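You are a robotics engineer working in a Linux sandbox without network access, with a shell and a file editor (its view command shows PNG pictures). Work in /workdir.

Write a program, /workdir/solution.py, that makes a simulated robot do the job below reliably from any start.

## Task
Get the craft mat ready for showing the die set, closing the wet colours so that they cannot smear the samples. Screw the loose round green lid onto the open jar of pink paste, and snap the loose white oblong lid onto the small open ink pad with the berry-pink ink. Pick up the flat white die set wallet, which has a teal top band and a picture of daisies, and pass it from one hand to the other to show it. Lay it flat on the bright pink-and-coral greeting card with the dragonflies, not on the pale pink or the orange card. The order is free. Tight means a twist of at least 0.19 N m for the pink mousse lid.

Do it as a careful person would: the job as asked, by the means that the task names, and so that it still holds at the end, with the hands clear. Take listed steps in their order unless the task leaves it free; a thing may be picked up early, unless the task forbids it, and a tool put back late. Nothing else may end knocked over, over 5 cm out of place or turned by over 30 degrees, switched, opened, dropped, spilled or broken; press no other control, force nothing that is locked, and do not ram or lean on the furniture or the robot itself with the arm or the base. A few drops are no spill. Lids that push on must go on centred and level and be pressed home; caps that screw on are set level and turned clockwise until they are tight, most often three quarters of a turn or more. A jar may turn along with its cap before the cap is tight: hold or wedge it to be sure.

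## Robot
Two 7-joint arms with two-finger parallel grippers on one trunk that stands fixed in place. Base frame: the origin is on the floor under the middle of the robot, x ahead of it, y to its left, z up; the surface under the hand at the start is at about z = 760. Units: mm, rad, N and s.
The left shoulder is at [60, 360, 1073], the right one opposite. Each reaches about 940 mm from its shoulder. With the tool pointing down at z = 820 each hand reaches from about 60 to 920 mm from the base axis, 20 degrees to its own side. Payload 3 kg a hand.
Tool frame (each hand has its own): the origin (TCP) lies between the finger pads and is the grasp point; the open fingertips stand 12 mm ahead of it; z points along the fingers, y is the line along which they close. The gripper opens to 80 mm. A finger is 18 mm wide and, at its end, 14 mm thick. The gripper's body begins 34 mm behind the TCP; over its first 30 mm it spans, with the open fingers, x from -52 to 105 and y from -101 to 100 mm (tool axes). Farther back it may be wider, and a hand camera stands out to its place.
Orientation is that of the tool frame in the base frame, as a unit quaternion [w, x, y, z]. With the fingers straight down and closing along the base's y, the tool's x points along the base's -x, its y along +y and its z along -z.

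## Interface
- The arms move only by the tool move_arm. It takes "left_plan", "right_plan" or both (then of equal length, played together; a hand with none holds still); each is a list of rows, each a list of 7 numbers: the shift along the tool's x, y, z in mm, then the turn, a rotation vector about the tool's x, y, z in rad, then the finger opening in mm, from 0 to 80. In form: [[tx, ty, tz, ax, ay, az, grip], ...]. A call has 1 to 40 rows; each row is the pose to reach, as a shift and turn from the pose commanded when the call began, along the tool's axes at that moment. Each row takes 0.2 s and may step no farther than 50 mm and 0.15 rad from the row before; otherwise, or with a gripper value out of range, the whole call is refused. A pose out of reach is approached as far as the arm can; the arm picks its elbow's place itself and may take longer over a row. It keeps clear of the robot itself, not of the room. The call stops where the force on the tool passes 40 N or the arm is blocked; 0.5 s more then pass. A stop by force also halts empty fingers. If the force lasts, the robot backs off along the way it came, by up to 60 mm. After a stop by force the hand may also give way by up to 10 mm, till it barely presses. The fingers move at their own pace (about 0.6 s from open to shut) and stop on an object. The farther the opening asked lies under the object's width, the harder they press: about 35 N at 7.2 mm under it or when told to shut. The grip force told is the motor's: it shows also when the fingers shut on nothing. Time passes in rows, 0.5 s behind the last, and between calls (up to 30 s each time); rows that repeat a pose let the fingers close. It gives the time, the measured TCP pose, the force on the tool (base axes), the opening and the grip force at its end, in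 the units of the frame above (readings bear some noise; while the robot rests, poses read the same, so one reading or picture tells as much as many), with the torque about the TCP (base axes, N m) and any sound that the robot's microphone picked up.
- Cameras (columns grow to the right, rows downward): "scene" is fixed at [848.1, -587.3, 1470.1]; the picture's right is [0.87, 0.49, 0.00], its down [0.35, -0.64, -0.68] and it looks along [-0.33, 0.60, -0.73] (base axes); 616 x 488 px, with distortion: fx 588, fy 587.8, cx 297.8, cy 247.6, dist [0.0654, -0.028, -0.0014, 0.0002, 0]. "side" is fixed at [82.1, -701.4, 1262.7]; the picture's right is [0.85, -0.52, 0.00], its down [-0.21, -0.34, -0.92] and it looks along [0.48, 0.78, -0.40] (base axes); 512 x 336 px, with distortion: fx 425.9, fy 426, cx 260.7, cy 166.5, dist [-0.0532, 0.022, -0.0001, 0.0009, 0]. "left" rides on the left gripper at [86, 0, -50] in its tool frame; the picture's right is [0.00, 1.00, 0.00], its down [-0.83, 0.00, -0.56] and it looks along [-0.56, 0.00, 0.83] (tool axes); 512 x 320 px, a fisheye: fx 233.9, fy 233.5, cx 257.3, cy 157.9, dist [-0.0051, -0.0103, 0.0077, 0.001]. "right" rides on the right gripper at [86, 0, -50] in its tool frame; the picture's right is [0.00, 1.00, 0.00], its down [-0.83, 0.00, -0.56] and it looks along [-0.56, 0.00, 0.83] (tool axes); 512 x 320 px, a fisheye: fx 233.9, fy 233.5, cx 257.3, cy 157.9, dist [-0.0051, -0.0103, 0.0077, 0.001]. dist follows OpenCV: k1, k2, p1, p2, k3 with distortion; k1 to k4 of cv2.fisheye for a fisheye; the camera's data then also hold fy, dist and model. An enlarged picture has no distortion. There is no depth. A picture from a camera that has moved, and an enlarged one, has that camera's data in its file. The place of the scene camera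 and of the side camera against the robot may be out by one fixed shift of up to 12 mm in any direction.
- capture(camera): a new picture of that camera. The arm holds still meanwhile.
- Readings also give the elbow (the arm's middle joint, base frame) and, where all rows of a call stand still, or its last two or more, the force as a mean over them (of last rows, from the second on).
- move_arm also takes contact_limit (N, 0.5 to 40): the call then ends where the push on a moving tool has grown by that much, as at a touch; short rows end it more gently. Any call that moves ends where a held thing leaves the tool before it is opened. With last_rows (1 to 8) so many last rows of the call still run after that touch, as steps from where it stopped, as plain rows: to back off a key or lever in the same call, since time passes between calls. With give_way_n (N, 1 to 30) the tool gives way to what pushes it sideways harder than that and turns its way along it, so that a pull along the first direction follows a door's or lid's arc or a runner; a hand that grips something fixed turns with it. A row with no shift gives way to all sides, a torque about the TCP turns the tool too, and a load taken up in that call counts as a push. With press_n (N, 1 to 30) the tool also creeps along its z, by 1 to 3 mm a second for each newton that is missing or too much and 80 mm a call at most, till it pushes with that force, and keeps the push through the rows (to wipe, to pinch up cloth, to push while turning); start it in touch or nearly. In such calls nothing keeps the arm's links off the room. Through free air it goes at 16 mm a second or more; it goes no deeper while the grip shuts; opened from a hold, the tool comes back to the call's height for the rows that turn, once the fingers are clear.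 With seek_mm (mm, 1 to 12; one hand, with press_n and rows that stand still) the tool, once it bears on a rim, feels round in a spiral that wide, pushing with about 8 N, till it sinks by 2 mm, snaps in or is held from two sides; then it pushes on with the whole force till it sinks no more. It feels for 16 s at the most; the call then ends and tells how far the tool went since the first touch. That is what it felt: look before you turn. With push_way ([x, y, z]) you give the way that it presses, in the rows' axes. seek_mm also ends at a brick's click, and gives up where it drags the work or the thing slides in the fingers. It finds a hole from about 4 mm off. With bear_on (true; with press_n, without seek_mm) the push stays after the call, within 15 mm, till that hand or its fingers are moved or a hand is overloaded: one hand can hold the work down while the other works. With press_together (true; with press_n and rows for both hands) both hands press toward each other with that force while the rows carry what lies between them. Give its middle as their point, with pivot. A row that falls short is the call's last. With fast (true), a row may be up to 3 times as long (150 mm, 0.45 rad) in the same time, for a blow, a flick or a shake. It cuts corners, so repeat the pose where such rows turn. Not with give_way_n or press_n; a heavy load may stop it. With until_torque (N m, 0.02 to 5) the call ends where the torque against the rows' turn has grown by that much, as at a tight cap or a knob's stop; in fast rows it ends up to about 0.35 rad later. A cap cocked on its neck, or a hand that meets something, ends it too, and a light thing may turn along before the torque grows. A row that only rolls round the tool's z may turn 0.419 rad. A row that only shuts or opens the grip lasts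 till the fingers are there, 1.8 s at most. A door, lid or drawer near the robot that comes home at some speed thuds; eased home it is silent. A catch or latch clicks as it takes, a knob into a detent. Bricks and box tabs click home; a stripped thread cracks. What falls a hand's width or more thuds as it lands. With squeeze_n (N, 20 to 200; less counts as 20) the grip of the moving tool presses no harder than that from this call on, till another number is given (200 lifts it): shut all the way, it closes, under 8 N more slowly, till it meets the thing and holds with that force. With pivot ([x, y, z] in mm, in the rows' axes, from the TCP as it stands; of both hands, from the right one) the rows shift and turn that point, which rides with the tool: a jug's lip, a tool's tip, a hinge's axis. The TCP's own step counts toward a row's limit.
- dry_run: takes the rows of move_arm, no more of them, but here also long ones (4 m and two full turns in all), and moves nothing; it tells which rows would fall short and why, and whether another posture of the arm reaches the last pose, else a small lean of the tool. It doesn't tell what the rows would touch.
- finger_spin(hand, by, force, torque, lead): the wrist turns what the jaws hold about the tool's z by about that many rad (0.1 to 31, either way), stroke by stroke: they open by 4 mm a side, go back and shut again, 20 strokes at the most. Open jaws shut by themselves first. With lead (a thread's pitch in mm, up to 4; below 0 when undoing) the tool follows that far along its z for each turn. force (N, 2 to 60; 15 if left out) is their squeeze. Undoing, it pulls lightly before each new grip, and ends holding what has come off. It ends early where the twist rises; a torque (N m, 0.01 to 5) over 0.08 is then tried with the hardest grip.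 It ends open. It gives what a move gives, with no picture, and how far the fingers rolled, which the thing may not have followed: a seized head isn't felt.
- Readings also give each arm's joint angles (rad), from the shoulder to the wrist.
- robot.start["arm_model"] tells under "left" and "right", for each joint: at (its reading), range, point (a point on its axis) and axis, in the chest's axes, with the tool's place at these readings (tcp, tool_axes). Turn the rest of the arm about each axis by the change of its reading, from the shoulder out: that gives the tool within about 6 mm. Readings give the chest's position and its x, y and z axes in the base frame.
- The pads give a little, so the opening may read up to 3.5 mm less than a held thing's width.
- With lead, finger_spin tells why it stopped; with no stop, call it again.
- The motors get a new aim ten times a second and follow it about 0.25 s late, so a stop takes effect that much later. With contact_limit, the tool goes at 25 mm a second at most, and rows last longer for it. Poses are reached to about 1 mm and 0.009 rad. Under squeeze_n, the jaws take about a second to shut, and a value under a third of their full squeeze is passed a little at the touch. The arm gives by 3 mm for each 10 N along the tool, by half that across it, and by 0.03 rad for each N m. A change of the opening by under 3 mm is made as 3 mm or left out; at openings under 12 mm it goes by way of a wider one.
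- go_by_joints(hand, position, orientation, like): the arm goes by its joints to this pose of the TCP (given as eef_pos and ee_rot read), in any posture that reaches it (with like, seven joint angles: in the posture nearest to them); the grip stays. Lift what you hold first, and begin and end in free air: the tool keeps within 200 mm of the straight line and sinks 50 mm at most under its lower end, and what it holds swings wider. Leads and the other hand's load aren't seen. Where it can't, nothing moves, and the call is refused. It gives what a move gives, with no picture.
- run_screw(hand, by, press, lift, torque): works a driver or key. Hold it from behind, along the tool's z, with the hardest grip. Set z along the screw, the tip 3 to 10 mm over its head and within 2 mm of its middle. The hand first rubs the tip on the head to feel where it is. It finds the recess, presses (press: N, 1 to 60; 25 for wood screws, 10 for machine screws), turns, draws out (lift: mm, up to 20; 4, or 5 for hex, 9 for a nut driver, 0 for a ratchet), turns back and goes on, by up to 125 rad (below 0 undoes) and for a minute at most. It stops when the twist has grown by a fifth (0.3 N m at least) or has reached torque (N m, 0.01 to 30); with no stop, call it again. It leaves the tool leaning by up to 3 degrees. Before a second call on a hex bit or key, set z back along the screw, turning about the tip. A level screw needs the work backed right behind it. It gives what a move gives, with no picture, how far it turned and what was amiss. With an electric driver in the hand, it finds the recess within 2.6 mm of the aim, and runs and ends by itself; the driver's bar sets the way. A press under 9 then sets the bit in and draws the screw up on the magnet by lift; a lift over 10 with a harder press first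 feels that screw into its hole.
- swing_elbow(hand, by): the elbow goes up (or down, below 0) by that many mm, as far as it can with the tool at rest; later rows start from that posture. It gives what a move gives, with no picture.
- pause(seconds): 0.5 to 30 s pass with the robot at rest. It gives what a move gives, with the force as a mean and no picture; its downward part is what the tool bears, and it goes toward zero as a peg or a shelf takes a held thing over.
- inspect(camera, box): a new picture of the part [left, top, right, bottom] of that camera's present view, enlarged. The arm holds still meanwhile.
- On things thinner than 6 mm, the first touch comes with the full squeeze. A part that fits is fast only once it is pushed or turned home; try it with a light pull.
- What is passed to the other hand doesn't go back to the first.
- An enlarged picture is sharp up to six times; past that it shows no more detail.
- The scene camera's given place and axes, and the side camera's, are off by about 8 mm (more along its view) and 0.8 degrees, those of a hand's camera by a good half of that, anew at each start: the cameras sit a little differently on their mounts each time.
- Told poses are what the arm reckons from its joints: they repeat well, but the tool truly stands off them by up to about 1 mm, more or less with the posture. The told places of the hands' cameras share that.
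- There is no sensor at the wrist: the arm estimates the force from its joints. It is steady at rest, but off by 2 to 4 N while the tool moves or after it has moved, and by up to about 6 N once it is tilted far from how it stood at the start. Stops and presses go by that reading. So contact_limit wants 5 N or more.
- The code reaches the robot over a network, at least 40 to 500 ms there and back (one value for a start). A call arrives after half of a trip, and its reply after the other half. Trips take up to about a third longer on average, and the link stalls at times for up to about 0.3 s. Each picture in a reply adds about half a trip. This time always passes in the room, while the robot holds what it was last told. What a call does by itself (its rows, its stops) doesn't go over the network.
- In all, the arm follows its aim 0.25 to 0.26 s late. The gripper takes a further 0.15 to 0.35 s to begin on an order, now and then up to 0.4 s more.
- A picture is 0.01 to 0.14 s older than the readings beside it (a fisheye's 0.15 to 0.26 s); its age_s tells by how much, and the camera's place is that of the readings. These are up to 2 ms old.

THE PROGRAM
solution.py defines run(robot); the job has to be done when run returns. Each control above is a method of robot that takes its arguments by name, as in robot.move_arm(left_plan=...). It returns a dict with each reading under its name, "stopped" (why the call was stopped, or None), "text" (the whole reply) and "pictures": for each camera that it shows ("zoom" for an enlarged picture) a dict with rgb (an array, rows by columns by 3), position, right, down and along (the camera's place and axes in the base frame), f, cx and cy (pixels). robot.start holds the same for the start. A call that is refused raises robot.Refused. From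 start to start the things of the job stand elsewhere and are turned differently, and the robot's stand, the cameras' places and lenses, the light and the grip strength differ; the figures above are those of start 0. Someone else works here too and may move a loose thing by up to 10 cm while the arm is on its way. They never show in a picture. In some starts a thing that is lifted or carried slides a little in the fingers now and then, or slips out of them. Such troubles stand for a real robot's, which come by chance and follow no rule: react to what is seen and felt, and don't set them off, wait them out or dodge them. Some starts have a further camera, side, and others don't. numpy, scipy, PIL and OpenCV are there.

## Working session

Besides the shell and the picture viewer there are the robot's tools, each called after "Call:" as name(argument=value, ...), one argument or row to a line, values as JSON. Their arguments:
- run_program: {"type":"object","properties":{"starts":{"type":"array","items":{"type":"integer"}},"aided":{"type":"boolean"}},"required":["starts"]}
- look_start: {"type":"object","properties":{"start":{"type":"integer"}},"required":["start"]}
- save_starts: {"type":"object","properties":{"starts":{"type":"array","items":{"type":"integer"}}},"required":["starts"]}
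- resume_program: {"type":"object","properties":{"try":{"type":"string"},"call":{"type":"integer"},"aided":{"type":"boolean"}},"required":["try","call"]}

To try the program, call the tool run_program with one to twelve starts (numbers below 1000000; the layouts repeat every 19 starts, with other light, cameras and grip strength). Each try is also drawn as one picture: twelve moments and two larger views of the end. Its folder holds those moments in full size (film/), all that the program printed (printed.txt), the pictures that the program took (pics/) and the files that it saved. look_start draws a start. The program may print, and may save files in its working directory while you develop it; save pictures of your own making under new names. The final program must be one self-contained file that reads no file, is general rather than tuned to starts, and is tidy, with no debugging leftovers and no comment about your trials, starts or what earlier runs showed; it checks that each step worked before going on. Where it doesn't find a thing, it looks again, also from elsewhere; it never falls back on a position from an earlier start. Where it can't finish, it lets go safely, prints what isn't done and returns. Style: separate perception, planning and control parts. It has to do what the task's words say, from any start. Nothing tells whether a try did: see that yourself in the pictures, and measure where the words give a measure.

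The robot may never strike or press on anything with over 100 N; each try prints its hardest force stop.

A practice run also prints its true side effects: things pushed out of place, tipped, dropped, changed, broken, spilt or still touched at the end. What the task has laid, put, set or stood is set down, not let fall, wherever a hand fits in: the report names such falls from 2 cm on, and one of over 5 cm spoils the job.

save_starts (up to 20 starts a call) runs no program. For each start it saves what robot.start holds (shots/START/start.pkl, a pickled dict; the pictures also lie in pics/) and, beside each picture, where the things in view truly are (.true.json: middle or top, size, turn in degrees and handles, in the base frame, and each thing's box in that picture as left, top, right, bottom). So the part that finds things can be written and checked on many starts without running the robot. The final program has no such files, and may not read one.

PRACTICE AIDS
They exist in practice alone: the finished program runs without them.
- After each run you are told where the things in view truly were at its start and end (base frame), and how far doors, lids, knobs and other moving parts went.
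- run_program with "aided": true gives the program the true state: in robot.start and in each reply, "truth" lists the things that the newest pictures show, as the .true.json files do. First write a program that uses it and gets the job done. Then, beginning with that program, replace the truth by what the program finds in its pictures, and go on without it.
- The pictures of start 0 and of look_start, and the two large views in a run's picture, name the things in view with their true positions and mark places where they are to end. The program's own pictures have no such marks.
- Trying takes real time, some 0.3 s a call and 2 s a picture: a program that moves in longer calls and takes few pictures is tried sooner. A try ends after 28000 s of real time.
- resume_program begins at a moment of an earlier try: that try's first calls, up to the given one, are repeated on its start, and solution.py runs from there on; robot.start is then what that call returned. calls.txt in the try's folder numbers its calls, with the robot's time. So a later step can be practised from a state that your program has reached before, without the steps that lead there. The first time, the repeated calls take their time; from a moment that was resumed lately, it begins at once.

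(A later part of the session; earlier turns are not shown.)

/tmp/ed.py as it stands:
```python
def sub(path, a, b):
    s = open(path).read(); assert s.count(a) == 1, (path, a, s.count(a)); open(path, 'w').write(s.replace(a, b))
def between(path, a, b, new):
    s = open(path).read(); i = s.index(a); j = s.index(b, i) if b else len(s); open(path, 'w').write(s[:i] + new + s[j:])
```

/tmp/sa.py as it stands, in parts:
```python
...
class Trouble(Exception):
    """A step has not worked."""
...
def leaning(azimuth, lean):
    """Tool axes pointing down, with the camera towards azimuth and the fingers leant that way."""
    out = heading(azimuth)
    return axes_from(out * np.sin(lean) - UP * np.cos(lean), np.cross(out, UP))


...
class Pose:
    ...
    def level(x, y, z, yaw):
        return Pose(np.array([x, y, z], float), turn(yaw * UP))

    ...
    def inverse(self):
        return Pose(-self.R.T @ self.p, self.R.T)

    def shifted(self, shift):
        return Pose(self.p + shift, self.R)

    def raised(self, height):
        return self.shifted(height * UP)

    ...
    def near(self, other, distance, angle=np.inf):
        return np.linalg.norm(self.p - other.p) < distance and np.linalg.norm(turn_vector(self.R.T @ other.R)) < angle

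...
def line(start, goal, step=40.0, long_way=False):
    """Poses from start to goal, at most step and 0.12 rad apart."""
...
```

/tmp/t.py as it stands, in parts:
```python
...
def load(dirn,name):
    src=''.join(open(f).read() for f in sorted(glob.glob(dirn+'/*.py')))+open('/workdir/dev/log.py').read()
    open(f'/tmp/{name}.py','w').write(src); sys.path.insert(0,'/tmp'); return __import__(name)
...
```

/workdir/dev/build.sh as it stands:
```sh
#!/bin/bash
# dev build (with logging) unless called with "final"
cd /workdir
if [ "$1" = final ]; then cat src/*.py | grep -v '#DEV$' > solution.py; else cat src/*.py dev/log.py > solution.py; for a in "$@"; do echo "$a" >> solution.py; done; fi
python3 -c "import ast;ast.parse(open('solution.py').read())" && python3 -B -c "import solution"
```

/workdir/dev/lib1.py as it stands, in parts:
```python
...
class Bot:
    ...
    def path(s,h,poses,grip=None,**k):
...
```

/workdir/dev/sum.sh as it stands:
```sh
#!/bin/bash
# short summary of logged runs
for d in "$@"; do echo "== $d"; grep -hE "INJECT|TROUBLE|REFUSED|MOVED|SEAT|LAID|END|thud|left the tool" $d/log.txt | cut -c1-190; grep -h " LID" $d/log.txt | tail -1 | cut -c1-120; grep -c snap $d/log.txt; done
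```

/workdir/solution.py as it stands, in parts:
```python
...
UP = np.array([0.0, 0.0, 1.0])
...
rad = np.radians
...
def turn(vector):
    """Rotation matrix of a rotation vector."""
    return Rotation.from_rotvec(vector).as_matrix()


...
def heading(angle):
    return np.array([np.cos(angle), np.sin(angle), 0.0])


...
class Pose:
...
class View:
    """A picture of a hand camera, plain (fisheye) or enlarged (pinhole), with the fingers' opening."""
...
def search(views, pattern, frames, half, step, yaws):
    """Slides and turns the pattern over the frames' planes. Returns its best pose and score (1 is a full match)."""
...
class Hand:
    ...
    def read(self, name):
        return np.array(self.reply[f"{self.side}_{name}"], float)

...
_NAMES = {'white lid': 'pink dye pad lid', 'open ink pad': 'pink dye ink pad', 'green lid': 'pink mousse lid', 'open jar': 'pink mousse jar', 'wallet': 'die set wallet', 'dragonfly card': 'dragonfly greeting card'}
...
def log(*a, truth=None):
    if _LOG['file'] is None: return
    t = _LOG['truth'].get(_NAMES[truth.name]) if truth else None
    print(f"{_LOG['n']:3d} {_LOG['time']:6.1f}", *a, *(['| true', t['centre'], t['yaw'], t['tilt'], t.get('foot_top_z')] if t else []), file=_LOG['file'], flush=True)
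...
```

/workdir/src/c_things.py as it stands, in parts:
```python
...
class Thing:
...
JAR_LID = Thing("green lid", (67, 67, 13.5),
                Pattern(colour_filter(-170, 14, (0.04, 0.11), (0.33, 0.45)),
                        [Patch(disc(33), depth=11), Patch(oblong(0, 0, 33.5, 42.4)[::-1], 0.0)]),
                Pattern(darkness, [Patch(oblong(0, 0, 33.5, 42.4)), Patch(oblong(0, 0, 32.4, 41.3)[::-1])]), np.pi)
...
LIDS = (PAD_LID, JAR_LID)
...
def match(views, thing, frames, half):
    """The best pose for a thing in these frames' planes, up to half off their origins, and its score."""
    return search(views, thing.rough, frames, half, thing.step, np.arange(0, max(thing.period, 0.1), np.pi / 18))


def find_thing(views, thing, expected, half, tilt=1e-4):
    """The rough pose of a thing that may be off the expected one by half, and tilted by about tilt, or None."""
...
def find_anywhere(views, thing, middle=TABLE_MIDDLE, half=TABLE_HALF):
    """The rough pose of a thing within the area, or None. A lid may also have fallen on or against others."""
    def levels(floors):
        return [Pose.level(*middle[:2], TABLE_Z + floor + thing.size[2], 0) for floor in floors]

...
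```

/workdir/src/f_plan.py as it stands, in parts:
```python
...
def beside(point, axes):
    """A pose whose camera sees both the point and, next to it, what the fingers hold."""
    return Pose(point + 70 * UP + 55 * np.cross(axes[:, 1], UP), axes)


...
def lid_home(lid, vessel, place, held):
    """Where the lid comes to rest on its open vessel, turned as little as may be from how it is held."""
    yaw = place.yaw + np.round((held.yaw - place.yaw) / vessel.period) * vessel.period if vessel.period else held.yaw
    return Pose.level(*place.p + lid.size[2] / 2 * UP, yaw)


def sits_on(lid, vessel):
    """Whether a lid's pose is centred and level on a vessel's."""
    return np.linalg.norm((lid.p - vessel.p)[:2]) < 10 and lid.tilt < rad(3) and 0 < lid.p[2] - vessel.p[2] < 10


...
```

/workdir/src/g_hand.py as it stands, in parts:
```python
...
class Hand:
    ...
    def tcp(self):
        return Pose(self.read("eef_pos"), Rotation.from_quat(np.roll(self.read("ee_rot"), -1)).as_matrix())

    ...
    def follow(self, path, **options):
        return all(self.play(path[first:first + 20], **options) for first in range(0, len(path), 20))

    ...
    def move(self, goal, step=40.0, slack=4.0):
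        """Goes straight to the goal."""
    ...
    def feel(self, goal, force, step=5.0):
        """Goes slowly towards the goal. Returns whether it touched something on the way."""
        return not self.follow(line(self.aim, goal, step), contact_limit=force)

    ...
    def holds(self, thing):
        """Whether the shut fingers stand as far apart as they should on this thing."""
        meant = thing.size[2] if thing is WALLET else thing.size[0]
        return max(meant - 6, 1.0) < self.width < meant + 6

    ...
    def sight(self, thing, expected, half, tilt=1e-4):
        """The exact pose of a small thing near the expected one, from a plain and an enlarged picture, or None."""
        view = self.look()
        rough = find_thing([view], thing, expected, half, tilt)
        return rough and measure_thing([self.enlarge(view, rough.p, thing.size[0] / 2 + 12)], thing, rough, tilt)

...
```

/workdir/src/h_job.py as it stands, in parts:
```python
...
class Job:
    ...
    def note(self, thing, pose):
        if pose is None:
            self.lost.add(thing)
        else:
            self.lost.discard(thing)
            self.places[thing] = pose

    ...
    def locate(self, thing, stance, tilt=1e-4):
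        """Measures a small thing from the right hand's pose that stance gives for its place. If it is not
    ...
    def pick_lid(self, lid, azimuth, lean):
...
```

```bash
cd /workdir; bash dev/sum.sh runs/027_start{225,240,241,242,319} | cut -c1-150; awk '$1>=76 && $1<=125' runs/027_start241/log.txt | cut -c1-185
```

```text
== runs/027_start225
 35   90.6 INJECT drop <[ 745.7 -144.   866. ] yaw 44.5 tilt 155.2>
 37   94.8 TROUBLE close_jar something is in the right hand's way
 70  173.5 MOVED green lid <[ 748.1 -142.6  791. ] yaw -2.5 tilt 0.0> None
 79  192.5 MOVED green lid <[ 746.9 -141.8  799.1] yaw 173.5 tilt 0.0> None
 88  211.2 MOVED green lid <[ 747.  -141.6  798.7] yaw 172.8 tilt 0.0> None
 97  230.1 MOVED green lid <[ 747.  -141.8  798.7] yaw 172.3 tilt 0.0> None
106  248.8 MOVED green lid <[ 746.9 -141.7  798.8] yaw 171.8 tilt 0.0> None
112  260.1 TROUBLE close_jar the green lid cannot be measured
143  335.0 MOVED green lid <[ 748.5 -142.3  790. ] yaw -2.9 tilt 0.0> None
152  353.3 MOVED green lid <[ 746.7 -142.   799.7] yaw 171.4 tilt 0.0> None
162  371.7 MOVED green lid <[ 746.9 -142.1  798.7] yaw 172.1 tilt 0.0> <[ 746.6 -144.7  796.7] yaw 169.6 tilt 35.8>
169  385.9 TROUBLE close_jar something is in the way at the green lid
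182  410.7 TROUBLE close_jar something is in the way at the green lid
195  435.4 TROUBLE close_jar something is in the way at the green lid
208  460.2 TROUBLE close_jar something is in the way at the green lid
216  473.9 END 345
1
== runs/027_start240
 42   86.3 INJECT drop <[ 794.2 -163.9  827.1] yaw 40.1 tilt 154.9>
 44   90.2 TROUBLE close_jar the right arm lost it
 80  157.5 SEAT green lid [ 0.32 -0.33  6.72] 0.18889265049337636
196  356.0 END 301
193  348.0 LID [0.35 1.67 3.76] sunk 3.0 twist 0.25
0
== runs/027_start241
 42   88.4 INJECT drop <[ 780.7 -193.5  815.4] yaw 38.0 tilt 154.9>
 49   96.5 MOVED open jar <[ 781.7 -194.8  801.4] yaw 0.4 tilt 0.0> None
 70  134.7 MOVED open jar <[738.  -17.2 801. ] yaw -0.4 tilt 0.0> None
 81  154.7 MOVED open jar <[728.3 -28.8 804. ] yaw -0.0 tilt 0.0> None
 92  175.0 MOVED open jar <[728.8 -26.6 797.1] yaw 0.0 tilt 0.0> None
102  194.2 MOVED open jar <[727.7 -27.4 797. ] yaw -0.1 tilt 0.0> None
108  203.6 TROUBLE close_jar the open jar cannot be measured
126  236.4 MOVED open jar <[ 845.9 -345.4  798.4] yaw 0.0 tilt 0.0> None
132  245.5 TROUBLE close_jar the jar is out of reach
135  250.5 TROUBLE close_jar the jar is out of reach
141  267.1 TROUBLE let_go something is in the right hand's way
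141  267.1 TROUBLE close_jar the jar is out of reach
144  271.7 TROUBLE close_jar the jar is out of reach
147  276.4 TROUBLE close_jar the jar is out of reach
151  282.4 TROUBLE let_go something is in the right hand's way
156  298.4 END 305
0
== runs/027_start242
 31   71.4 TROUBLE close_ink_pad something is in the way at the white lid
 55  109.8 INJECT drop <[ 588.8 -105.8  789.8] yaw -65.8 tilt 180.0>
 75  133.8 SEAT white lid [-0.09  0.25  5.91] 0.14678958906698883
 77  138.9 END 130
1
== runs/027_start319
 51  103.8 SEAT white lid [0.65 0.25 5.15] 0.13050349000184117
 75  145.8 SEAT green lid [0.9  0.61 6.86] 0.33340169857232665
217  414.5 LAID <[748.1 194.8 776.2] yaw 5.2 tilt 2.0> <[745.9 199.2 772.9] yaw 5.2 tilt 0.0>
218  418.2 END 341
177  333.1 LID [1.18 1.22 3.89] sunk 3.0 twist 0.19
1
 76  144.2   find open jar 0.58 <[730.1 -27.6 799. ] yaw 0.0 tilt 0.0>
 77  149.2     . r <[696.8 -58.8 937.1] yaw -34.3 tilt 160.0> miss 0.4 0.004 w 67.5 41.0 F [ 0.9  1.  -1.4] q [ 0.4  0.6  0.1  1.6 -0.5  1.  -1.7]   
 78  152.5     . r <[694.1 -80.3 890.1] yaw 51.3 tilt 154.8> miss 1.6 0.005 w 67.5 40.7 F [ 1.1  1.8 -2.4] q [-0.3  0.7  0.7  1.9 -0.6  0.3 -3.3]   
 79  153.4     . r <[695.  -82.5 889.5] yaw 51.7 tilt 155.0> miss 1.0 0.006 w 67.5 41.1 F [ 0.3  1.3 -2.7] q [-0.3  0.7  0.7  1.9 -0.6  0.4 -3.3]   
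 80  154.7     . r <[695.4 -82.4 873.6] yaw 51.7 tilt 155.0> miss 1.0 0.006 w 67.5 40.3 F [-0.4 -0.5 -0.8] q [-0.3  0.8  0.7  1.9 -0.6  0.3 -3.3] contact_limit=12  
 81  154.7   find open jar 0.46 <[738.2 -46.2 804. ] yaw -0.0 tilt 0.0>
 81  154.7 MOVED open jar <[728.3 -28.8 804. ] yaw -0.0 tilt 0.0> None
 82  156.1     . r <[684.3 -96.4 910. ] yaw 51.7 tilt 155.0> miss 1.5 0.006 w 67.5 40.7 F [ 0.6 -2.1 -2.6] q [-0.4  0.7  0.8  2.  -0.6  0.4 -3.4]   
 83  156.9     . r <[685.  -95.3 910.5] yaw 51.0 tilt 155.1> miss 0.8 0.008 w 67.5 40.8 F [ 0.3 -2.5 -2.7] q [-0.4  0.7  0.8  2.  -0.5  0.4 -3.4]   
 84  158.2     . r <[ 685.3  -94.6 1010.5] yaw 51.0 tilt 155.2> miss 1.1 0.009 w 67.5 40.5 F [ 0.1 -0.7 -1.1] q [-0.6  0.5  1.   1.9 -0.4  0.6 -3.4]   
 85  162.5     . r <[ 704.3  -94.8 1010.3] yaw -109.7 tilt 179.8> miss 0.4 0.007 w 67.5 41.1 F [-1.7 -1.9 -1.4] q [ 0.3  0.5  0.1  1.5 -0.   1.1 -0.8] joints  
 87  165.0     . r <[ 690.8  -34.8 1009.9] yaw -169.9 tilt 170.0> miss 0.6 0.003 w 67.5 40.8 F [-0.3 -1.2 -0.9] q [ 0.5  0.7 -0.1  1.2  0.1  1.4  0.3] joints  
 88  165.0   find open jar 0.63 <[727.9 -26.8 799. ] yaw 0.0 tilt 0.0>
 89  170.2     . r <[698.2 -48.6 937.4] yaw -34.1 tilt 160.0> miss 0.6 0.003 w 67.5 41.2 F [ 0.1 -1.5 -1.1] q [ 0.4  0.6  0.2  1.6 -0.5  1.  -1.7]   
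 90  173.4     . r <[703.2 -56.8 890.3] yaw 51.6 tilt 155.1> miss 1.1 0.003 w 67.5 40.5 F [ 0.1  0.  -1.2] q [-0.3  0.8  0.7  1.8 -0.6  0.4 -3.3]   
 91  175.0     . r <[703.3 -57.6 866.9] yaw 51.5 tilt 155.2> miss 0.4 0.005 w 67.5 41.3 F [ 0.9  0.4 -0.1] q [-0.2  0.8  0.7  1.8 -0.6  0.4 -3.3] contact_limit=12  
 92  175.0   find open jar 0.5 <[744.8 -25.4 797.1] yaw 0.0 tilt 0.0>
 92  175.0 MOVED open jar <[728.8 -26.6 797.1] yaw 0.0 tilt 0.0> None
 93  176.4     . r <[692.8 -70.8 903.2] yaw 51.5 tilt 155.2> miss 0.4 0.005 w 67.5 41.0 F [-0.5  0.2 -2.7] q [-0.3  0.7  0.8  1.9 -0.6  0.4 -3.3]   
 94  177.7     . r <[ 692.7  -71.6 1009.6] yaw 51.5 tilt 155.3> miss 0.9 0.005 w 67.5 40.3 F [ 0.1 -0.4 -2.5] q [-0.5  0.6  1.   1.9 -0.5  0.6 -3.4]   
 95  182.0     . r <[ 704.3  -91.9 1010.1] yaw -110.2 tilt 179.8> miss 1.1 0.005 w 67.5 41.3 F [ 1.5 -0.3 -1.8] q [ 0.4  0.5  0.   1.5 -0.   1.1 -0.8] joints  
 97  184.4     . r <[ 691.5  -33.  1009.7] yaw -169.8 tilt 170.1> miss 0.3 0.005 w 67.5 40.4 F [ 1.  -0.5 -1.6] q [ 0.5  0.7 -0.   1.2  0.1  1.4  0.3] joints  
 98  184.4   find open jar 0.62 <[728.3 -27.1 799. ] yaw 0.0 tilt 0.0>
 99  189.4     . r <[680.7 -57.4 937. ] yaw -34.4 tilt 159.6> miss 0.5 0.008 w 67.5 41.6 F [ 1.6 -1.1 -1.8] q [ 0.4  0.6  0.2  1.7 -0.6  1.  -1.7]   
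100  192.7     . r <[673.6 -73.9 890.3] yaw 51.3 tilt 155.1> miss 0.4 0.003 w 67.5 40.8 F [ 1.5  0.3 -0.7] q [-0.4  0.7  0.8  2.  -0.6  0.3 -3.3]   
101  194.2     . r <[673.6 -73.1 867.5] yaw 51.3 tilt 155.1> miss 1.0 0.003 w 67.5 40.7 F [ 1.8 -3.4 -0.6] q [-0.3  0.7  0.7  2.  -0.7  0.3 -3.2] contact_limit=12  
102  194.2   find open jar 0.48 <[740.1 -28.7 797. ] yaw -0.1 tilt 0.0>
102  194.2 MOVED open jar <[727.7 -27.4 797. ] yaw -0.1 tilt 0.0> None
103  195.6     . r <[662.6 -87.2 903.3] yaw 51.2 tilt 155.2> miss 0.7 0.006 w 67.5 41.4 F [ 0.8 -0.8 -2.9] q [-0.4  0.6  0.8  2.  -0.6  0.3 -3.3]   
104  196.8     . r <[ 663.2  -87.5 1010. ] yaw 51.6 tilt 155.1> miss 0.4 0.003 w 67.5 41.1 F [-0.2 -1.7 -3.2] q [-0.6  0.5  1.1  2.  -0.4  0.5 -3.4]   
105  201.2     . r <[ 703.5  -93.3 1010.4] yaw -109.7 tilt 179.9> miss 0.6 0.006 w 67.5 40.6 F [-1.  -0.6 -2.1] q [ 0.4  0.5  0.   1.5 -0.   1.1 -0.8] joints  
107  203.6     . r <[ 690.3  -34.  1009.9] yaw -170.0 tilt 170.0> miss 0.2 0.001 w 67.5 41.3 F [-0.4 -0.6 -2.6] q [ 0.5  0.7 -0.   1.2  0.1  1.4  0.3] joints  
108  203.6   find open jar 0.62 <[727.3 -26.6 799. ] yaw 0.0 tilt 0.0>
108  203.6 TROUBLE close_jar the open jar cannot be measured
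111  208.2     . l <[ 412.5  188.6 1052. ] yaw -170.2 tilt 147.9> miss 0.2 0.004 w 80.1 0.1 F [-1.8  0.1 -0.7] q [ 0.2 -0.1  0.1  2.3  0.3  1.5  0.4]   
112  212.3     . r <[ 400.  -420.   959.8] yaw -169.9 tilt 169.9> miss 0.2 0.003 w 67.5 41.3 F [ 1.  -0.2 -1. ] q [ 0.1 -0.4 -0.3  2.7 -0.2  0.9 -0.2]   
113  213.8     . l <[ 390.1  155.1 1079.7] yaw -179.9 tilt 179.7> miss 0.3 0.005 w 80.1 0.0 F [-1.3  0.3  0.4] q [ 0.  -0.6  0.5  2.5  0.3  1.1  0.3] joints  
115  216.1     . l <[ 599.5  219.5 1049.9] yaw 129.9 tilt 179.7> miss 0.4 0.005 w 80.1 0.0 F [-0.7 -0.4 -0.5] q [ 0.1  0.1  0.1  2.1 -0.   1.  -0.6] joints  
117  218.2     . l <[ 692.2   69.9 1023.7] yaw 59.7 tilt 160.2> miss 0.2 0.006 w 80.1 0.1 F [-1.5 -0.6 -0.3] q [ 0.4  0.5  0.1  1.5 -0.4  1.2 -1.4] joints  
119  223.0     . l <[ 522.4   81.  1056.3] yaw -119.7 tilt 169.9> miss 0.7 0.005 w 80.1 0.0 F [-0.5  1.   1.8] q [ 0.4 -0.   0.1  2.1  0.2  1.   1.4] joints  
121  225.2     . l <[ 449.6  113.2 1052.2] yaw -169.9 tilt 148.2> miss 0.2 0.004 w 80.1 0.0 F [-0.4 -1.  -0.7] q [0.4 0.  0.  2.  0.3 1.5 0.5] joints  
122  225.2   find open jar 0.61 <[ 845.5 -345.7  799. ] yaw 0.0 tilt 0.0>
123  232.5     . r <[ 672.9 -384.6  911.5] yaw -32.9 tilt 158.0> miss 0.8 0.003 w 67.5 40.7 F [-0.4  0.9 -1.8] q [ 0.2  0.3 -0.2  2.1 -0.5  0.5 -2.1]   
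124  234.9     . r <[ 796.8 -369.   890.5] yaw 26.0 tilt 155.0> miss 0.8 0.004 w 67.5 41.0 F [ 1.2  0.3 -1.8] q [-0.5  0.8  0.6  1.7 -0.3  0.4 -3.5]   
125  236.4     . r <[ 796.2 -368.4  868.5] yaw 25.8 tilt 155.0> miss 1.2 0.006 w 67.5 41.3 F [ 0.9  0.7 -1.2] q [-0.5  0.8  0.6  1.7 -0.4  0.4 -3.5] contact_limit=12  
```

```bash
cd /workdir; awk '$1>=39 && $1<=50' runs/027_start241/log.txt | cut -c1-215; echo; awk '$1>=27 && $1<=34' runs/027_start242/log.txt | cut -c1-260;  awk '$1>=52 && $1<=64' runs/027_start242/log.txt | cut -c1-200; echo; awk '$1>=162 && $1<=170' runs/027_start225/log.txt | cut -c1-230
```

```text
 39   83.3   measure green lid 1.0 <[ 738.5 -227.8  864.3] yaw 173.2 tilt 0.1> | true [738.0, -228.0, 859.0] -97.0 0 [852.0, 866.0]
 40   85.6     . r <[ 780.1 -193.9  856.2] yaw 38.0 tilt 154.9> miss 0.8 0.002 w 67.8 41.2 F [ 0.1 -2.3  1. ] q [ 2.4 -1.3 -2.   1.6 -1.3  0.7 -3. ]   
 41   86.8     . r <[ 780.7 -193.6  824.7] yaw 38.0 tilt 154.9> miss 0.5 0.002 w 67.8 41.0 F [-0.7  0.5  0. ] q [ 2.5 -1.3 -2.   1.6 -1.4  0.7 -3. ]   
 42   88.4     . r <[ 780.7 -193.5  815.4] yaw 38.0 tilt 154.9> miss 0.6 0.002 w 67.8 40.8 F [-0.6  0.6  0.5] q [ 2.5 -1.3 -2.   1.6 -1.4  0.7 -3. ] contact_limit=6  
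 42   88.4 INJECT drop <[ 780.7 -193.5  815.4] yaw 38.0 tilt 154.9>
 43   90.0     . r <[ 780.6 -193.5  815.4] yaw 38.0 tilt 154.9> miss 0.7 0.002 w 79.8 0.0 F [-0.6  0.6  0.7] q [ 2.5 -1.3 -2.   1.6 -1.4  0.7 -3. ]   
 44   91.7     . r <[ 780.6 -193.4  815.3] yaw 38.0 tilt 154.9> miss 0.7 0.002 w 67.5 41.2 F [-0.5  0.5  0.5] q [ 2.5 -1.3 -2.   1.6 -1.4  0.7 -3. ]   
 44   91.7 TOUCH green lid True [-0.15  0.73  4.56]
 45   92.9     . r <[ 780.4 -193.8  855.3] yaw 38.0 tilt 154.9> miss 0.5 0.002 w 67.5 40.6 F [ 0.3 -0.1 -4.1] q [ 2.4 -1.3 -2.   1.6 -1.3  0.7 -3. ]   
 46   93.9     . r <[ 780.5 -194.   889.7] yaw 38.0 tilt 154.9> miss 0.4 0.002 w 67.5 40.7 F [ 0.9 -1.3 -0.6] q [ 2.4 -1.2 -1.9  1.6 -1.3  0.8 -3. ]   
 47   95.1     . r <[ 738.2 -228.3  890.4] yaw 38.0 tilt 154.9> miss 0.5 0.003 w 67.5 41.3 F [ 0.5 -0.5 -0.1] q [ 2.2 -1.2 -1.9  1.8 -1.3  0.7 -3. ]   
 48   96.5     . r <[ 737.7 -227.8  871.3] yaw 38.0 tilt 154.9> miss 1.0 0.003 w 67.5 41.1 F [-0.8 -1.  -0.8] q [ 2.3 -1.2 -2.   1.8 -1.4  0.7 -2.9] contact_limit=12  
 49   96.5   find open jar 0.28 <[ 711.2 -227.6  801.4] yaw 0.4 tilt 0.0>
 49   96.5 MOVED open jar <[ 781.7 -194.8  801.4] yaw 0.4 tilt 0.0> None
 50   97.9     . r <[ 724.9 -239.4  907.3] yaw 38.0 tilt 154.9> miss 0.5 0.003 w 67.5 40.7 F [ 0.6  0.3 -1.8] q [ 2.2 -1.1 -1.9  1.9 -1.3  0.7 -3. ]   

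 27   66.9     . r <[ 450.5 -118.8  822.5] yaw -90.8 tilt 179.7> miss 0.5 0.005 w 79.9 0.1 F [ 1.1  1.4 -1.2] q [ 0.3  0.3  0.2  2.5 -0.2  0.4 -0.9] contact_limit=12  
 28   66.9   find white lid 0.91 <[ 449.2 -119.1  771. ] yaw -0.9 tilt 0.0>
 29   66.9   measure white lid 1.0 <[ 449.2 -119.3  771.7] yaw -0.0 tilt 0.3> | true [450.0, -120.0, 766.0] -90.0 0 [760.0, 772.0]
 30   69.2     . r <[ 449.2 -119.2  802.8] yaw -89.8 tilt 179.8> miss 0.1 0.004 w 79.9 0.1 F [-0.3  0.9 -2. ] q [ 0.3  0.3  0.2  2.5 -0.2  0.3 -0.8] contact_limit=12  
 31   71.4     . r <[ 449.2 -119.5  787.4] yaw -89.8 tilt 179.8> miss 14.5 0.004 w 79.9 0.0 F [2.4 0.8 0.1] q [ 0.3  0.4  0.2  2.5 -0.3  0.3 -0.8] contact_limit=6 STOP stopped in row 8 (right hand): the force on the tool changed by as much as was asked; the co
 31   71.4 TROUBLE close_ink_pad something is in the way at the white lid
 33   74.2     . r <[ 449.2 -119.4  787.5] yaw -89.8 tilt 179.8> miss 0.1 0.0 w 79.9 0.0 F [2.6 0.8 0.2] q [ 0.3  0.4  0.2  2.5 -0.3  0.3 -0.8]   
 34   75.5     . r <[ 449.1 -119.2  827.5] yaw -89.8 tilt 179.8> miss 0.2 0.0 w 79.9 0.0 F [ 0.  -1.5  0.2] q [ 0.3  0.2  0.3  2.5 -0.2  0.4 -0.9]   
 52  103.8   measure white lid 1.0 <[566.8 -57.1 843.9] yaw 23.8 tilt 0.3> | true [568.0, -57.0, 838.0] -66.0 0 [832.0, 844.0]
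 53  106.7     . r <[ 588.7 -105.9  829.8] yaw -66.2 tilt 179.7> miss 0.5 0.008 w 67.2 34.9 F [ 1.8  1.3 -0.2] q [ 0.1  0.5  0.3  2.1 -0.3  0.6 -1.4]   
 54  108.1     . r <[ 588.6 -105.5  799.1] yaw -65.6 tilt 180.0> miss 0.1 0.005 w 67.2 34.6 F [-0.1  1.3 -1.1] q [ 0.2  0.6  0.3  2.1 -0.3  0.5 -1.4]   
 55  109.8     . r <[ 588.8 -105.8  789.8] yaw -65.8 tilt 180.0> miss 0.3 0.003 w 67.2 35.4 F [ 1.3  0.9 -0.3] q [ 0.2  0.6  0.3  2.1 -0.3  0.5 -1.3] contact_limit=6  
 55  109.8 INJECT drop <[ 588.8 -105.8  789.8] yaw -65.8 tilt 180.0>
 56  111.3     . r <[ 588.8 -105.8  789.9] yaw -65.8 tilt 180.0> miss 0.4 0.003 w 79.9 0.0 F [ 1.1  0.8 -0.1] q [ 0.2  0.6  0.3  2.1 -0.3  0.5 -1.3]   
 57  113.0     . r <[ 588.8 -105.8  789.9] yaw -65.8 tilt 180.0> miss 0.4 0.003 w 66.7 35.0 F [1.3 0.8 0. ] q [ 0.2  0.6  0.3  2.1 -0.3  0.5 -1.3]   
 57  113.0 TOUCH white lid True [ 0.14 -0.28  4.71]
 58  114.3     . r <[ 588.7 -105.8  829.7] yaw -65.8 tilt 180.0> miss 0.3 0.003 w 66.7 35.3 F [-0.2  0.7 -0.9] q [ 0.1  0.5  0.3  2.1 -0.3  0.6 -1.4]   
 59  115.4     . r <[ 588.7 -106.   889.9] yaw -65.8 tilt 179.8> miss 0.5 0.003 w 66.7 35.1 F [ 0.3 -1.6 -0.7] q [ 0.1  0.4  0.4  2.1 -0.2  0.7 -1.4]   
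 60  116.5     . r <[566. -56. 890.] yaw -65.8 tilt 180.0> miss 0.2 0.003 w 66.7 34.7 F [ 1.8 -0.5 -0.5] q [ 0.2  0.4  0.4  2.1 -0.2  0.7 -1.3]   
 61  118.9     . r <[565.9 -56.1 848.4] yaw -65.8 tilt 180.0> miss 0.1 0.003 w 66.7 35.1 F [-0.5 -0.2 -1.3] q [ 0.2  0.5  0.3  2.1 -0.2  0.6 -1.3] contact_limit=12  
 62  118.9   find open ink pad 0.98 <[ 588.8 -107.4  778.3] yaw 24.0 tilt 0.0>
 63  118.9   measure open ink pad 1.0 <[ 588.5 -106.3  778.2] yaw 24.1 tilt 0.0> | true [589.0, -107.0, 773.0] -66.0 0 [766.0, 779.0]
 64  118.9   find white lid 0.84 <[567.6 -60.4 845.4] yaw 20.0 tilt 0.0>

162  371.7   measure green lid 0.99 <[ 746.6 -144.7  796.7] yaw 169.6 tilt 35.8> | true [749.0, -142.0, 792.0] -89.0 36 [758.0, 825.0]
162  371.7 MOVED green lid <[ 746.9 -142.1  798.7] yaw 172.1 tilt 0.0> <[ 746.6 -144.7  796.7] yaw 169.6 tilt 35.8>
163  374.2     . r <[ 747.9 -152.2  889.4] yaw 120.0 tilt 155.0> miss 0.6 0.005 w 79.6 0.1 F [-0.1 -1.5  1. ] q [ 0.3  0.8 -0.1  1.3  0.5  1.2  1. ]   
164  378.0     . r <[ 755.2 -133.6  889.8] yaw -148.7 tilt 167.1> miss 0.5 0.003 w 79.6 0.0 F [-1.1 -0.9  1.7] q [ 0.2  0.7  0.1  1.5  0.2  0.8 -0.4]   
165  380.6     . r <[ 754.5 -133.5  848.4] yaw -148.8 tilt 167.1> miss 0.4 0.003 w 79.6 0.1 F [-0.7  0.5  2.7] q [ 0.2  0.8  0.1  1.5  0.2  0.7 -0.4] contact_limit=12  
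166  380.6   find green lid 0.96 <[ 745.7 -144.2  796.4] yaw 169.6 tilt 35.8>
167  380.6   measure green lid 0.99 <[ 745.3 -143.6  797.2] yaw 169.8 tilt 35.7> | true [749.0, -142.0, 792.0] -89.0 36 [758.0, 825.0]
168  383.9     . r <[ 744.3 -144.3  829.4] yaw -148.7 tilt 166.8> miss 0.4 0.002 w 79.6 0.1 F [-0.4  0.2  2.4] q [ 0.2  0.8  0.1  1.6  0.2  0.7 -0.5] contact_limit=12  
169  385.9     . r <[ 745.  -144.1  822.5] yaw -148.9 tilt 166.6> miss 23.4 0.005 w 79.6 0.1 F [-2.4  0.3  5.2] q [ 0.2  0.8  0.1  1.6  0.2  0.7 -0.5] contact_limit=6 STOP stopped in row 5 (right hand): the force on the tool chang
169  385.9 TROUBLE close_jar something is in the way at the green lid
```

```bash
cd /workdir; grep -ho "STOP .*" runs/0[12]*/log.txt | sed 's/[0-9]\+/N/g' | cut -c1-200 | sort | uniq -c | sort -rn | head -12; grep -h "left the\|slipped\|leaves" runs/0*/log.txt runs/0*/printed.txt | cut -c1-400 | head -3; cat dev/c17.py
```

```text
     87 STOP stopped in row N (right hand): the force on the tool changed by as much as was asked; the commanded pose now lies on the row's line, as far along as the tool got
      4 STOP right hand out of reach, approached as far as the arm can: row N (row N: joint N at its end (N is at the shoulder); short by N.N mm and N.N rad) / stops so far: N, the hardest at N N / stopped in
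      3 STOP heard: pop / stopped in row N (right hand): the force on the tool changed by as much as was asked; the commanded pose now lies on the row's line, as far along as the tool got
      2 STOP stops so far: N, the hardest at N N / stopped in row N (right hand): the force on the tool changed by as much as was asked; the commanded pose now lies on the row's line, as far along as the tool
      2 STOP right joints allow a turn about the tool's z of: [N.N, -N.N] / stopped in row N (right hand): the force on the tool changed by as much as was asked; the commanded pose now lies on the row's line,
      1 STOP stops so far: N, the hardest at N N / stopped in row N (right hand): the force on the tool passed its limit at N N (the readings are from after the stop); the commanded pose is now the measured o
      1 STOP heard: thud / stopped in row N (right hand): the held thing left the tool; the commanded pose is now the measured one
      1 STOP heard: snap / stops so far: N, the hardest at N N / stopped in row N (right hand): the force on the tool passed its limit at N N (the readings are from after the stop); the commanded pose is now 
      1 STOP heard: snap / stopped in row N (right hand): the force on the tool changed by as much as was asked; the commanded pose now lies on the row's line, as far along as the tool got
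 35   70.7     . r <[567.7  -7.8 889.1] yaw -65.8 tilt 179.7> miss 44.4 0.005 w 43.5 0.0 F [-0.9  0.7 -0.3]  STOP heard: thud / stopped in row 1 (right hand): the held thing left the tool; the commanded pose is now the measured one
 35   70.7 TROUBLE close_ink_pad the right arm stopped in row 1 (right hand): the held thing left the tool; the commanded pose is now the measured one
import sys, pickle, time, re
sys.path.insert(0, '/workdir')
from solution import *
import solution
solution._LOG['file'] = sys.stdout
for run, thing in [(201,PAD_LID),(202,PAD_LID),(203,PAD_LID),(204,JAR_LID),(205,JAR_LID),(206,JAR_LID),(207,JAR_LID),(209,WALLET),(210,WALLET),(211,WALLET),(212,WALLET)]:
    d = f'/workdir/runs/024_start{run}'
    pics = pickle.load(open(d + '/pics.pkl', 'rb'))
    txt = open(d + '/log.txt').read()
    n0 = int(re.search(r'(\d+) +\S+ TROUBLE', txt)[1]); n1 = int(re.search(r'(\d+) +\S+ +find', txt[txt.index('TROUBLE'):])[1])
    cal = {}
    for m in re.finditer(r'mount (\w+) \[(.*?)\] \[(.*?)\]', txt):
        cal[m[1]] = (np.array(m[2].split(), float) / [1,1,1,1e3,1e3,1e3], np.array(m[3].split(), float))
    views, tr = [], None
    for n, name, k, p, truth in pics:
        if n0 < n <= n1 and name == 'capture':
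            views.append(View(p[k['camera']], 80, *cal[k['camera']]))
            for t in truth or []:
                if t['name'] == solution._NAMES[thing.name]: tr = t
    t0 = time.time(); pose = find_fallen(views, thing)
    print(run, len(views), pose, round(time.time() - t0, 1), 's | true', tr and (tr['centre'], tr['yaw'], tr['tilt'], tr['foot_top_z']))
```

```bash
cd /workdir; python3 - <<'E'
exec(open('/tmp/ed.py').read())
between('src/c_things.py','    pose, score = match(views, thing, levels(thing.floors), half)','def turned_by_rule','''    pose, score = match(views, thing, levels(thing.floors), half)
    if thing in LIDS:
        if score < 0.78:
            pose, score = match(views, thing, levels(range(3, 70, 12)), half)
        slopes = [turn(rad(angle) * heading(rad(way))) for angle in (20, 40) for way in range(0, 360, 30)]
        frames = [Pose(pose.p + height * UP, axes) for axes in [np.eye(3), *slopes] for height in (-8, 0, 8)]
        leaning_pose, leaning_score = match(views, thing, frames, 20)
        log('  anywhere', thing.name, round(score, 2), round(leaning_score, 2), leaning_pose)  #DEV
        if leaning_score > score + 0.06:
            return find_thing(views, thing, leaning_pose, 10, 0.1)
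    return find_thing(views, thing, pose, 10)


''')
E
bash dev/build.sh; cat > dev/c18.py <<'E'
import sys, pickle, time, re, glob
sys.path.insert(0, '/workdir')
from solution import *
import solution
from multiprocessing import Pool
def job(a):
    d, thing, first = a
    thing = getattr(solution, thing)
    out = []
    solution.log = lambda *x, **k: out.append(' '.join(map(str, x)))
    pics = pickle.load(open(d + '/pics.pkl', 'rb')); txt = open(d + '/log.txt').read()
    n0 = 0 if first else int(re.search(r'(\d+) +\S+ TROUBLE', txt)[1])
    n1 = int(re.search(r'(\d+) +\S+ +find', txt[0 if first else txt.index('TROUBLE'):])[1])
    cal = {m[1]: (np.array(m[2].split(), float) / [1,1,1,1e3,1e3,1e3], np.array(m[3].split(), float)) for m in re.finditer(r'mount (\w+) \[(.*?)\] \[(.*?)\]', txt)}
    views, tr = [], None
    for n, name, k, p, truth in pics:
        if n0 < n <= n1 and name == 'capture':
            views.append(View(p[k['camera']], 80, *cal[k['camera']]))
            for t in truth or []:
                if t['name'] == solution._NAMES[thing.name]: tr = t
    t0 = time.time(); pose = find_anywhere(views, thing)
    return f"{d[-12:]} {out[0][11:]} -> {pose} {time.time()-t0:.1f}s {tr and (tr['centre'], tr['tilt'])}"
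J = [(d, t, True) for d in sorted(glob.glob('/workdir/runs/023_*'))[:8] for t in ('PAD_LID', 'JAR_LID')]
J += [(f'/workdir/runs/{r}', 'JAR_LID', False) for r in ('025_start223','025_start225','025_start226','025_start227','025_start228','026_start225','026_start227','027_start225')]
J += [(f'/workdir/runs/{r}', 'PAD_LID', False) for r in ('024_start201','024_start202','024_start203','025_start229','025_start230')]
with Pool(6) as p:
    for r in p.map(job, J): print(r)
E
nproc; OMP_NUM_THREADS=1 python3 -B dev/c18.py
```

```text
2
023_start121 white lid 0.82 0.87 <[ 449.9 -118.8  767.8] yaw -7.0 tilt 40.0> -> <[ 449.2 -119.9  770.5] yaw 0.0 tilt 0.0> 24.7s None
023_start121 green lid 0.92 0.92 <[448.5   0.4 776.5] yaw 0.0 tilt 0.0> -> <[448.8  -0.4 773.2] yaw -0.0 tilt 0.0> 16.1s None
023_start122 white lid 0.84 0.88 <[ 451.  -118.8  768.1] yaw -7.0 tilt 40.0> -> <[ 450.2 -119.4  770.9] yaw 0.3 tilt 0.0> 23.4s None
023_start122 green lid 0.92 0.92 <[449.8   0.4 776.5] yaw 0.0 tilt 0.0> -> <[449.7   0.2 772.7] yaw 0.1 tilt 0.0> 15.6s None
023_start123 white lid 0.84 0.88 <[ 449.  -119.8  767. ] yaw -1.5 tilt 20.0> -> <[ 449.4 -120.3  770.2] yaw 0.6 tilt 0.0> 24.1s None
023_start123 green lid 0.91 0.91 <[448.5   0.4 776.5] yaw 0.0 tilt 0.0> -> <[449.2  -0.2 771.9] yaw 0.0 tilt 0.0> 16.7s None
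023_start124 white lid 0.86 0.9 <[ 398.8 -119.7  774.4] yaw -7.0 tilt 40.0> -> <[ 399.5 -119.7  771.5] yaw 0.8 tilt 0.0> 23.9s None
023_start124 green lid 0.92 0.92 <[399.7   0.4 776.5] yaw 0.0 tilt 0.0> -> <[399.2  -0.2 773.7] yaw -0.2 tilt 0.0> 16.2s None
023_start125 white lid 0.87 0.9 <[451.  -70.8 768.1] yaw -7.0 tilt 40.0> -> <[450.3 -71.5 771.7] yaw 0.0 tilt 0.0> 24.4s None
023_start125 green lid 0.92 0.92 <[449.8  49.3 776.5] yaw 0.0 tilt 0.0> -> <[450.   49.  771.3] yaw -0.0 tilt 0.0> 15.5s None
023_start126 white lid 0.88 0.91 <[ 399.8 -119.8  774.8] yaw -7.0 tilt 40.0> -> <[ 400.9 -120.   771.5] yaw 0.8 tilt 0.0> 25.0s None
023_start126 green lid 0.92 0.92 <[401.    0.4 776.5] yaw 0.0 tilt 0.0> -> <[400.5  -0.3 773.2] yaw 0.3 tilt 0.0> 15.6s None
023_start127 white lid 0.87 0.89 <[ 399.8 -167.8  774.9] yaw -1.6 tilt 20.0> -> <[ 400.2 -169.3  772.2] yaw -1.3 tilt 0.0> 26.9s None
023_start127 green lid 0.93 0.93 <[399.7 -49.7 776.5] yaw 0.0 tilt 0.0> -> <[399.9 -49.8 774.6] yaw 0.2 tilt 0.0> 18.4s None
023_start129 white lid 0.84 0.88 <[499.4 -69.5 767.6] yaw 0.0 tilt 20.0> -> <[499.1 -70.2 771.3] yaw 0.1 tilt 0.0> 26.8s None
023_start129 green lid 0.91 0.92 <[498.7  49.3 776.5] yaw 0.0 tilt 0.0> -> <[499.5  49.  773. ] yaw 0.2 tilt 0.0> 18.6s None
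025_start223 green lid 0.83 0.84 <[596.2 -69.5 787.6] yaw 169.4 tilt 20.0> -> <[593.7 -69.  788.1] yaw -2.9 tilt 0.0> 48.2s ([594.0, -71.0, 780.0], 13)
025_start225 green lid 0.8 0.9 <[ 743.5 -144.4  794.7] yaw 162.4 tilt 40.0> -> <[ 743.1 -145.3  795.5] yaw 167.5 tilt 33.8> 43.0s ([746.0, -142.0, 791.0], 35)
025_start226 green lid 0.87 0.87 <[818.1 -78.8 812.5] yaw 0.0 tilt 0.0> -> <[819.7 -80.  807.7] yaw -0.2 tilt 0.0> 48.1s ([819.0, -81.0, 802.0], 0)
025_start227 green lid 0.81 0.89 <[ 808.4 -135.1  797.9] yaw -7.0 tilt 40.0> -> <[ 810.4 -134.5  796.5] yaw -8.6 tilt 37.9> 41.3s ([813.0, -131.0, 793.0], 40)
025_start228 green lid 0.76 0.85 <[ 734.4 -223.5  793.9] yaw 152.7 tilt 40.0> -> <[ 734.2 -223.2  794.8] yaw 150.7 tilt 34.8> 45.6s ([737.0, -221.0, 791.0], 35)
026_start225 green lid 0.79 0.9 <[ 745.6 -144.6  795.5] yaw -1.5 tilt 20.0> -> <[ 744.  -145.1  795.7] yaw -4.6 tilt 33.3> 42.1s ([747.0, -142.0, 791.0], 35)
026_start227 green lid 0.81 0.85 <[ 790.4 -153.9  776.1] yaw 140.6 tilt 20.0> -> <[ 791.8 -151.8  778.4] yaw 137.1 tilt 0.0> 12.3s ([791.0, -151.0, 773.0], 180)
027_start225 green lid 0.8 0.9 <[ 746.2 -144.4  794.3] yaw 162.4 tilt 40.0> -> <[ 745.9 -144.7  795.6] yaw 170.3 tilt 34.4> 47.8s ([749.0, -142.0, 792.0], 36)
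024_start201 white lid 0.81 0.85 <[519.8 -32.3 775.2] yaw 18.2 tilt 20.0> -> <[519.3 -32.2 776.5] yaw 14.1 tilt 0.0> 28.8s ([519.0, -32.0, 772.0], 0)
024_start202 white lid 0.78 0.83 <[517.4 -57.5 775.2] yaw 18.9 tilt 20.0> -> <[517.3 -57.4 778.8] yaw 22.7 tilt 0.0> 18.8s ([517.0, -58.0, 774.0], 3)
024_start203 white lid 0.7 0.82 <[ 539.9 -155.1  780.5] yaw 12.4 tilt 40.0> -> <[ 539.  -156.1  782.9] yaw 22.3 tilt 14.0> 56.3s ([539.0, -157.0, 780.0], 0)
025_start229 white lid 0.86 0.85 <[ 588.6 -106.6  780.2] yaw 25.4 tilt 40.0> -> <[ 590.  -106.4  784.6] yaw 26.3 tilt 0.0> 25.4s ([589.0, -107.0, 780.0], 0)
025_start230 white lid 0.84 0.86 <[ 522.2 -119.8  775. ] yaw 20.0 tilt 0.0> -> <[ 522.4 -119.8  777.2] yaw 24.1 tilt 0.0> 19.0s ([522.0, -121.0, 772.0], 0)
```

```bash
cd /workdir; python3 - <<'E'
exec(open('/tmp/ed.py').read())
between('src/c_things.py','    pose, score = match(views, thing, levels(thing.floors), half)','def turned_by_rule','''    pose, score = match(views, thing, levels(thing.floors), half)
    if thing in LIDS and score < 0.78:
        pose, score = match(views, thing, levels(range(3, 70, 12)), half)
    if thing is JAR_LID and score < 0.88:
        slopes = [turn(rad(angle) * heading(rad(way))) for angle in (20, 40) for way in range(0, 360, 30)]
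        frames = [Pose(pose.p + height * UP, axes) for axes in slopes for height in (-8, 0, 8)]
        leant, leant_score = match(views, thing, frames, 20)
        if leant_score > score + 0.06:
            return find_thing(views, thing, leant, 10, 0.1)
    return find_thing(views, thing, pose, 10)


''')
between('src/g_hand.py','    def feel(self','    def press','''    def feel(self, goal, force, step=5.0):
        """Goes slowly towards the goal. Returns whether it touched something on the way.
        The reading of the force is rough, so a touch counts only when it comes again at the same place."""
        for count in range(4):
            before = self.tcp
            if self.follow(line(self.aim, goal, step), contact_limit=force):
                return False
            if "force" not in self.reply["stopped"]:
                raise Trouble(f"the {self.side} arm {self.reply['stopped']}")
            if count and self.tcp.near(before, 2):
                break
        return True

''')
between('src/h_job.py','    def set_lid(self','    def leave_lid','''    def see_held(self, lid):
        hand = self.right
        held = hand.sight(lid, Pose.level(*hand.tcp.p - 3 * UP, 0), 20, 0.1)
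        if held is None or not hand.holds(lid):
            raise Trouble(f"the {lid.name} is not to be seen in the hand")
        return held

    def set_lid(self, lid, vessel, stance):
        """Brings the lid to its vessel and lowers it over the rim, with the tool as stance gives it.
        If it stops too high, a look tells whether it rests on the rim or has only slid in the fingers."""
        hand = self.right
        azimuth, lean = stance(hand.model, self.place(vessel))
        if hand.load is not lid:
            self.pick_lid(lid, azimuth, lean)
        for attempt in range(5):
            place = self.locate(vessel, lambda pose: beside(pose.p, leaning(*stance(hand.model, pose))))
            held = self.see_held(lid)
            home = lid_home(lid, vessel, place, held).shifted(0.5 * attempt * heading(2.4 * attempt))
            goal = home @ held.inverse() @ hand.tcp
            hand.move(goal.raised(45), 20)
            hand.move(goal.raised(14), 15)
            touched = hand.feel(goal.raised(-5), 6, 2.0)
            log('TOUCH', lid.name, touched, hand.tcp.p - goal.p, self.see_held(lid).p - place.p)  #DEV
            if touched and (hand.tcp.p[2] < goal.p[2] + 3.3 or sits_on(self.see_held(lid), place)):
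                self.note(lid, home)
                return
            hand.move(hand.aim.raised(40), 15)
        raise Trouble(f"the {lid.name} does not go over the rim")

''')
E
grep -h TOUCH runs/023_*/log.txt runs/019_*/log.txt runs/026_start3*/log.txt | cut -c12-80 | sort | awk '{printf "%s | ", $0}'; grep -h -A1 "contact_limit" runs/023_start121/log.txt | cut -c1-150
```

```text
TOUCH green lid True [ 0.06  0.6  -0.04] | TOUCH green lid True [ 0.1  -0.12 -0.31] | TOUCH green lid True [ 0.16  0.37 -0.39] | TOUCH green lid True [ 0.26 -0.36 -0.29] | TOUCH green lid True [ 0.29  0.29 -0.47] | TOUCH green lid True [ 0.4  -0.23 -0.16] | TOUCH green lid True [ 0.42  0.03 -0.12] | TOUCH green lid True [ 0.52 -0.1   1.63] | TOUCH green lid True [ 0.61 -0.4  -0.92] | TOUCH green lid True [-0.    0.41 -0.52] | TOUCH green lid True [-0.11 -0.12 -0.85] | TOUCH green lid True [-0.17  0.19  2.34] | TOUCH green lid True [-0.19  0.17  1.9 ] | TOUCH green lid True [-0.2  -0.5   0.26] | TOUCH green lid True [-0.25  0.01 -0.6 ] | TOUCH green lid True [-0.32 -0.39  0.05] | TOUCH green lid True [-0.33 -0.28  2.79] | TOUCH green lid True [-0.37 -0.28 -0.07] | TOUCH green lid True [0.11 0.31 0.09] | TOUCH green lid True [0.15 0.72 0.57] | TOUCH green lid True [0.41 0.34 2.6 ] | TOUCH white lid True [ 0.09 -0.33  0.43] | TOUCH white lid True [ 0.25  0.   -0.14] | TOUCH white lid True [ 0.65  0.31 -0.  ] | TOUCH white lid True [ 0.65 -0.13  0.38] | TOUCH white lid True [ 1.2   0.46 -0.08] | TOUCH white lid True [-0.01  0.57  0.8 ] | TOUCH white lid True [-0.01  0.75  0.45] | TOUCH white lid True [-0.03  0.12  0.16] | TOUCH white lid True [-0.03  0.12  0.42] | TOUCH white lid True [-0.04 -0.46  0.79] | TOUCH white lid True [0.17 0.36 0.25] | TOUCH white lid True [0.18 0.35 0.  ] | TOUCH white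 lid True [0.31 0.03 0.08] | TOUCH white lid True [0.37 0.58 0.04] | TOUCH white lid True [0.4  0.24 0.23] | TOUCH white lid True [0.41 0.02 0.55] | TOUCH white lid True [0.49 0.32 0.38] | TOUCH white lid True [0.56 0.11 0.33] | TOUCH white lid True [0.56 0.3  0.08] | TOUCH white lid True [0.96 0.46 0.59] | TOUCH white lid True [1.05 0.32 0.57] |  30   55.9     . r <[ 448.4 -120.2  774.8] yaw -90.2 tilt 179.6> miss 0.5 0.004 w 80.0 0.1 F [0.2 1.2 0.4] q [ 0.4  0.4  0.1  2.5 -0.2  0.2 -0.9] cont
 31   57.9     . r <[ 448.4 -120.3  774.8] yaw -90.2 tilt 179.6> miss 0.5 0.004 w 66.9 33.8 F [0.2 1.2 0.5] q [ 0.4  0.4  0.1  2.5 -0.2  0.2 -0.9]   
--
 42   69.1     . r <[ 589.4 -106.5  788.2] yaw -66.2 tilt 179.7> miss 5.1 0.004 w 66.9 34.2 F [-0.7 -0.3  2.3] q [ 0.3  0.6  0.2  2.1 -0.2  0.5 -1.4] 
 42   69.1 TOUCH white lid True [0.56 0.3  0.08]
--
 58   89.7     . r <[449.8  -0.7 776.4] yaw 44.9 tilt 155.2> miss 0.1 0.004 w 79.7 0.0 F [1.1 0.5 2.8] q [ 0.7  0.6  0.1  2.5  0.1 -0.3 -3.3] contact_
 59   91.7     . r <[449.8  -0.8 776.5] yaw 44.9 tilt 155.2> miss 0.2 0.004 w 67.8 34.5 F [1.1 1.  2.4] q [ 0.7  0.6  0.1  2.5  0.1 -0.3 -3.3]   
--
 70  104.7     . r <[ 831.4 -173.1  814.2] yaw 38.7 tilt 154.9> miss 5.0 0.002 w 66.9 30.7 F [1.4 0.  1.9] q [-0.2  1.1  0.6  1.4 -0.5  0.4 -3.4] cont
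 70  104.7 TOUCH green lid True [ 0.06  0.6  -0.04]
--
195  313.2     . r <[343.2 120.  872.3] yaw 179.9 tilt 99.2> miss 0.4 0.005 w 80.0 0.2 F [1.9 0.4 0.7] q [ 0.5  0.4  0.3  2.4  2.3  1.1 -1.4] contact_
196  316.1     . r <[343.3 120.  872.3] yaw -179.6 tilt 99.2> miss 0.5 0.004 w 2.6 34.0 F [ 2.6 -0.5  1.4] q [ 0.5  0.4  0.3  2.4  2.3  1.1 -1.4]   
--
206  332.5     . l <[413.6 251.3 950.7] yaw 178.9 tilt 89.0> miss 0.3 0.003 w 80.0 0.1 F [-2.8  0.7 -3.2] q [-0.1  0.2 -0.2  2.6  1.3  1.7 -1.3] conta
207  334.5     . l <[413.6 251.3 950.6] yaw 178.9 tilt 89.3> miss 0.4 0.006 w 2.6 34.1 F [-3.3  0.7 -3.1] q [-0.1  0.2 -0.2  2.6  1.3  1.7 -1.3]   
--
219  356.3     . l <[691.6 193.1 864.3] yaw -175.7 tilt 126.1> miss 0.5 0.005 w 2.2 34.3 F [-1.9  0.3 -1.7] q [ 0.2  0.6 -0.1  1.8  1.3  1.1 -0.8] con
220  360.5     . l <[691.7 193.2 864.1] yaw -175.7 tilt 126.1> miss 0.8 0.005 w 80.0 0.0 F [-2.   0.3 -1.7] q [ 0.2  0.6 -0.1  1.8  1.3  1.1 -0.8]   
```

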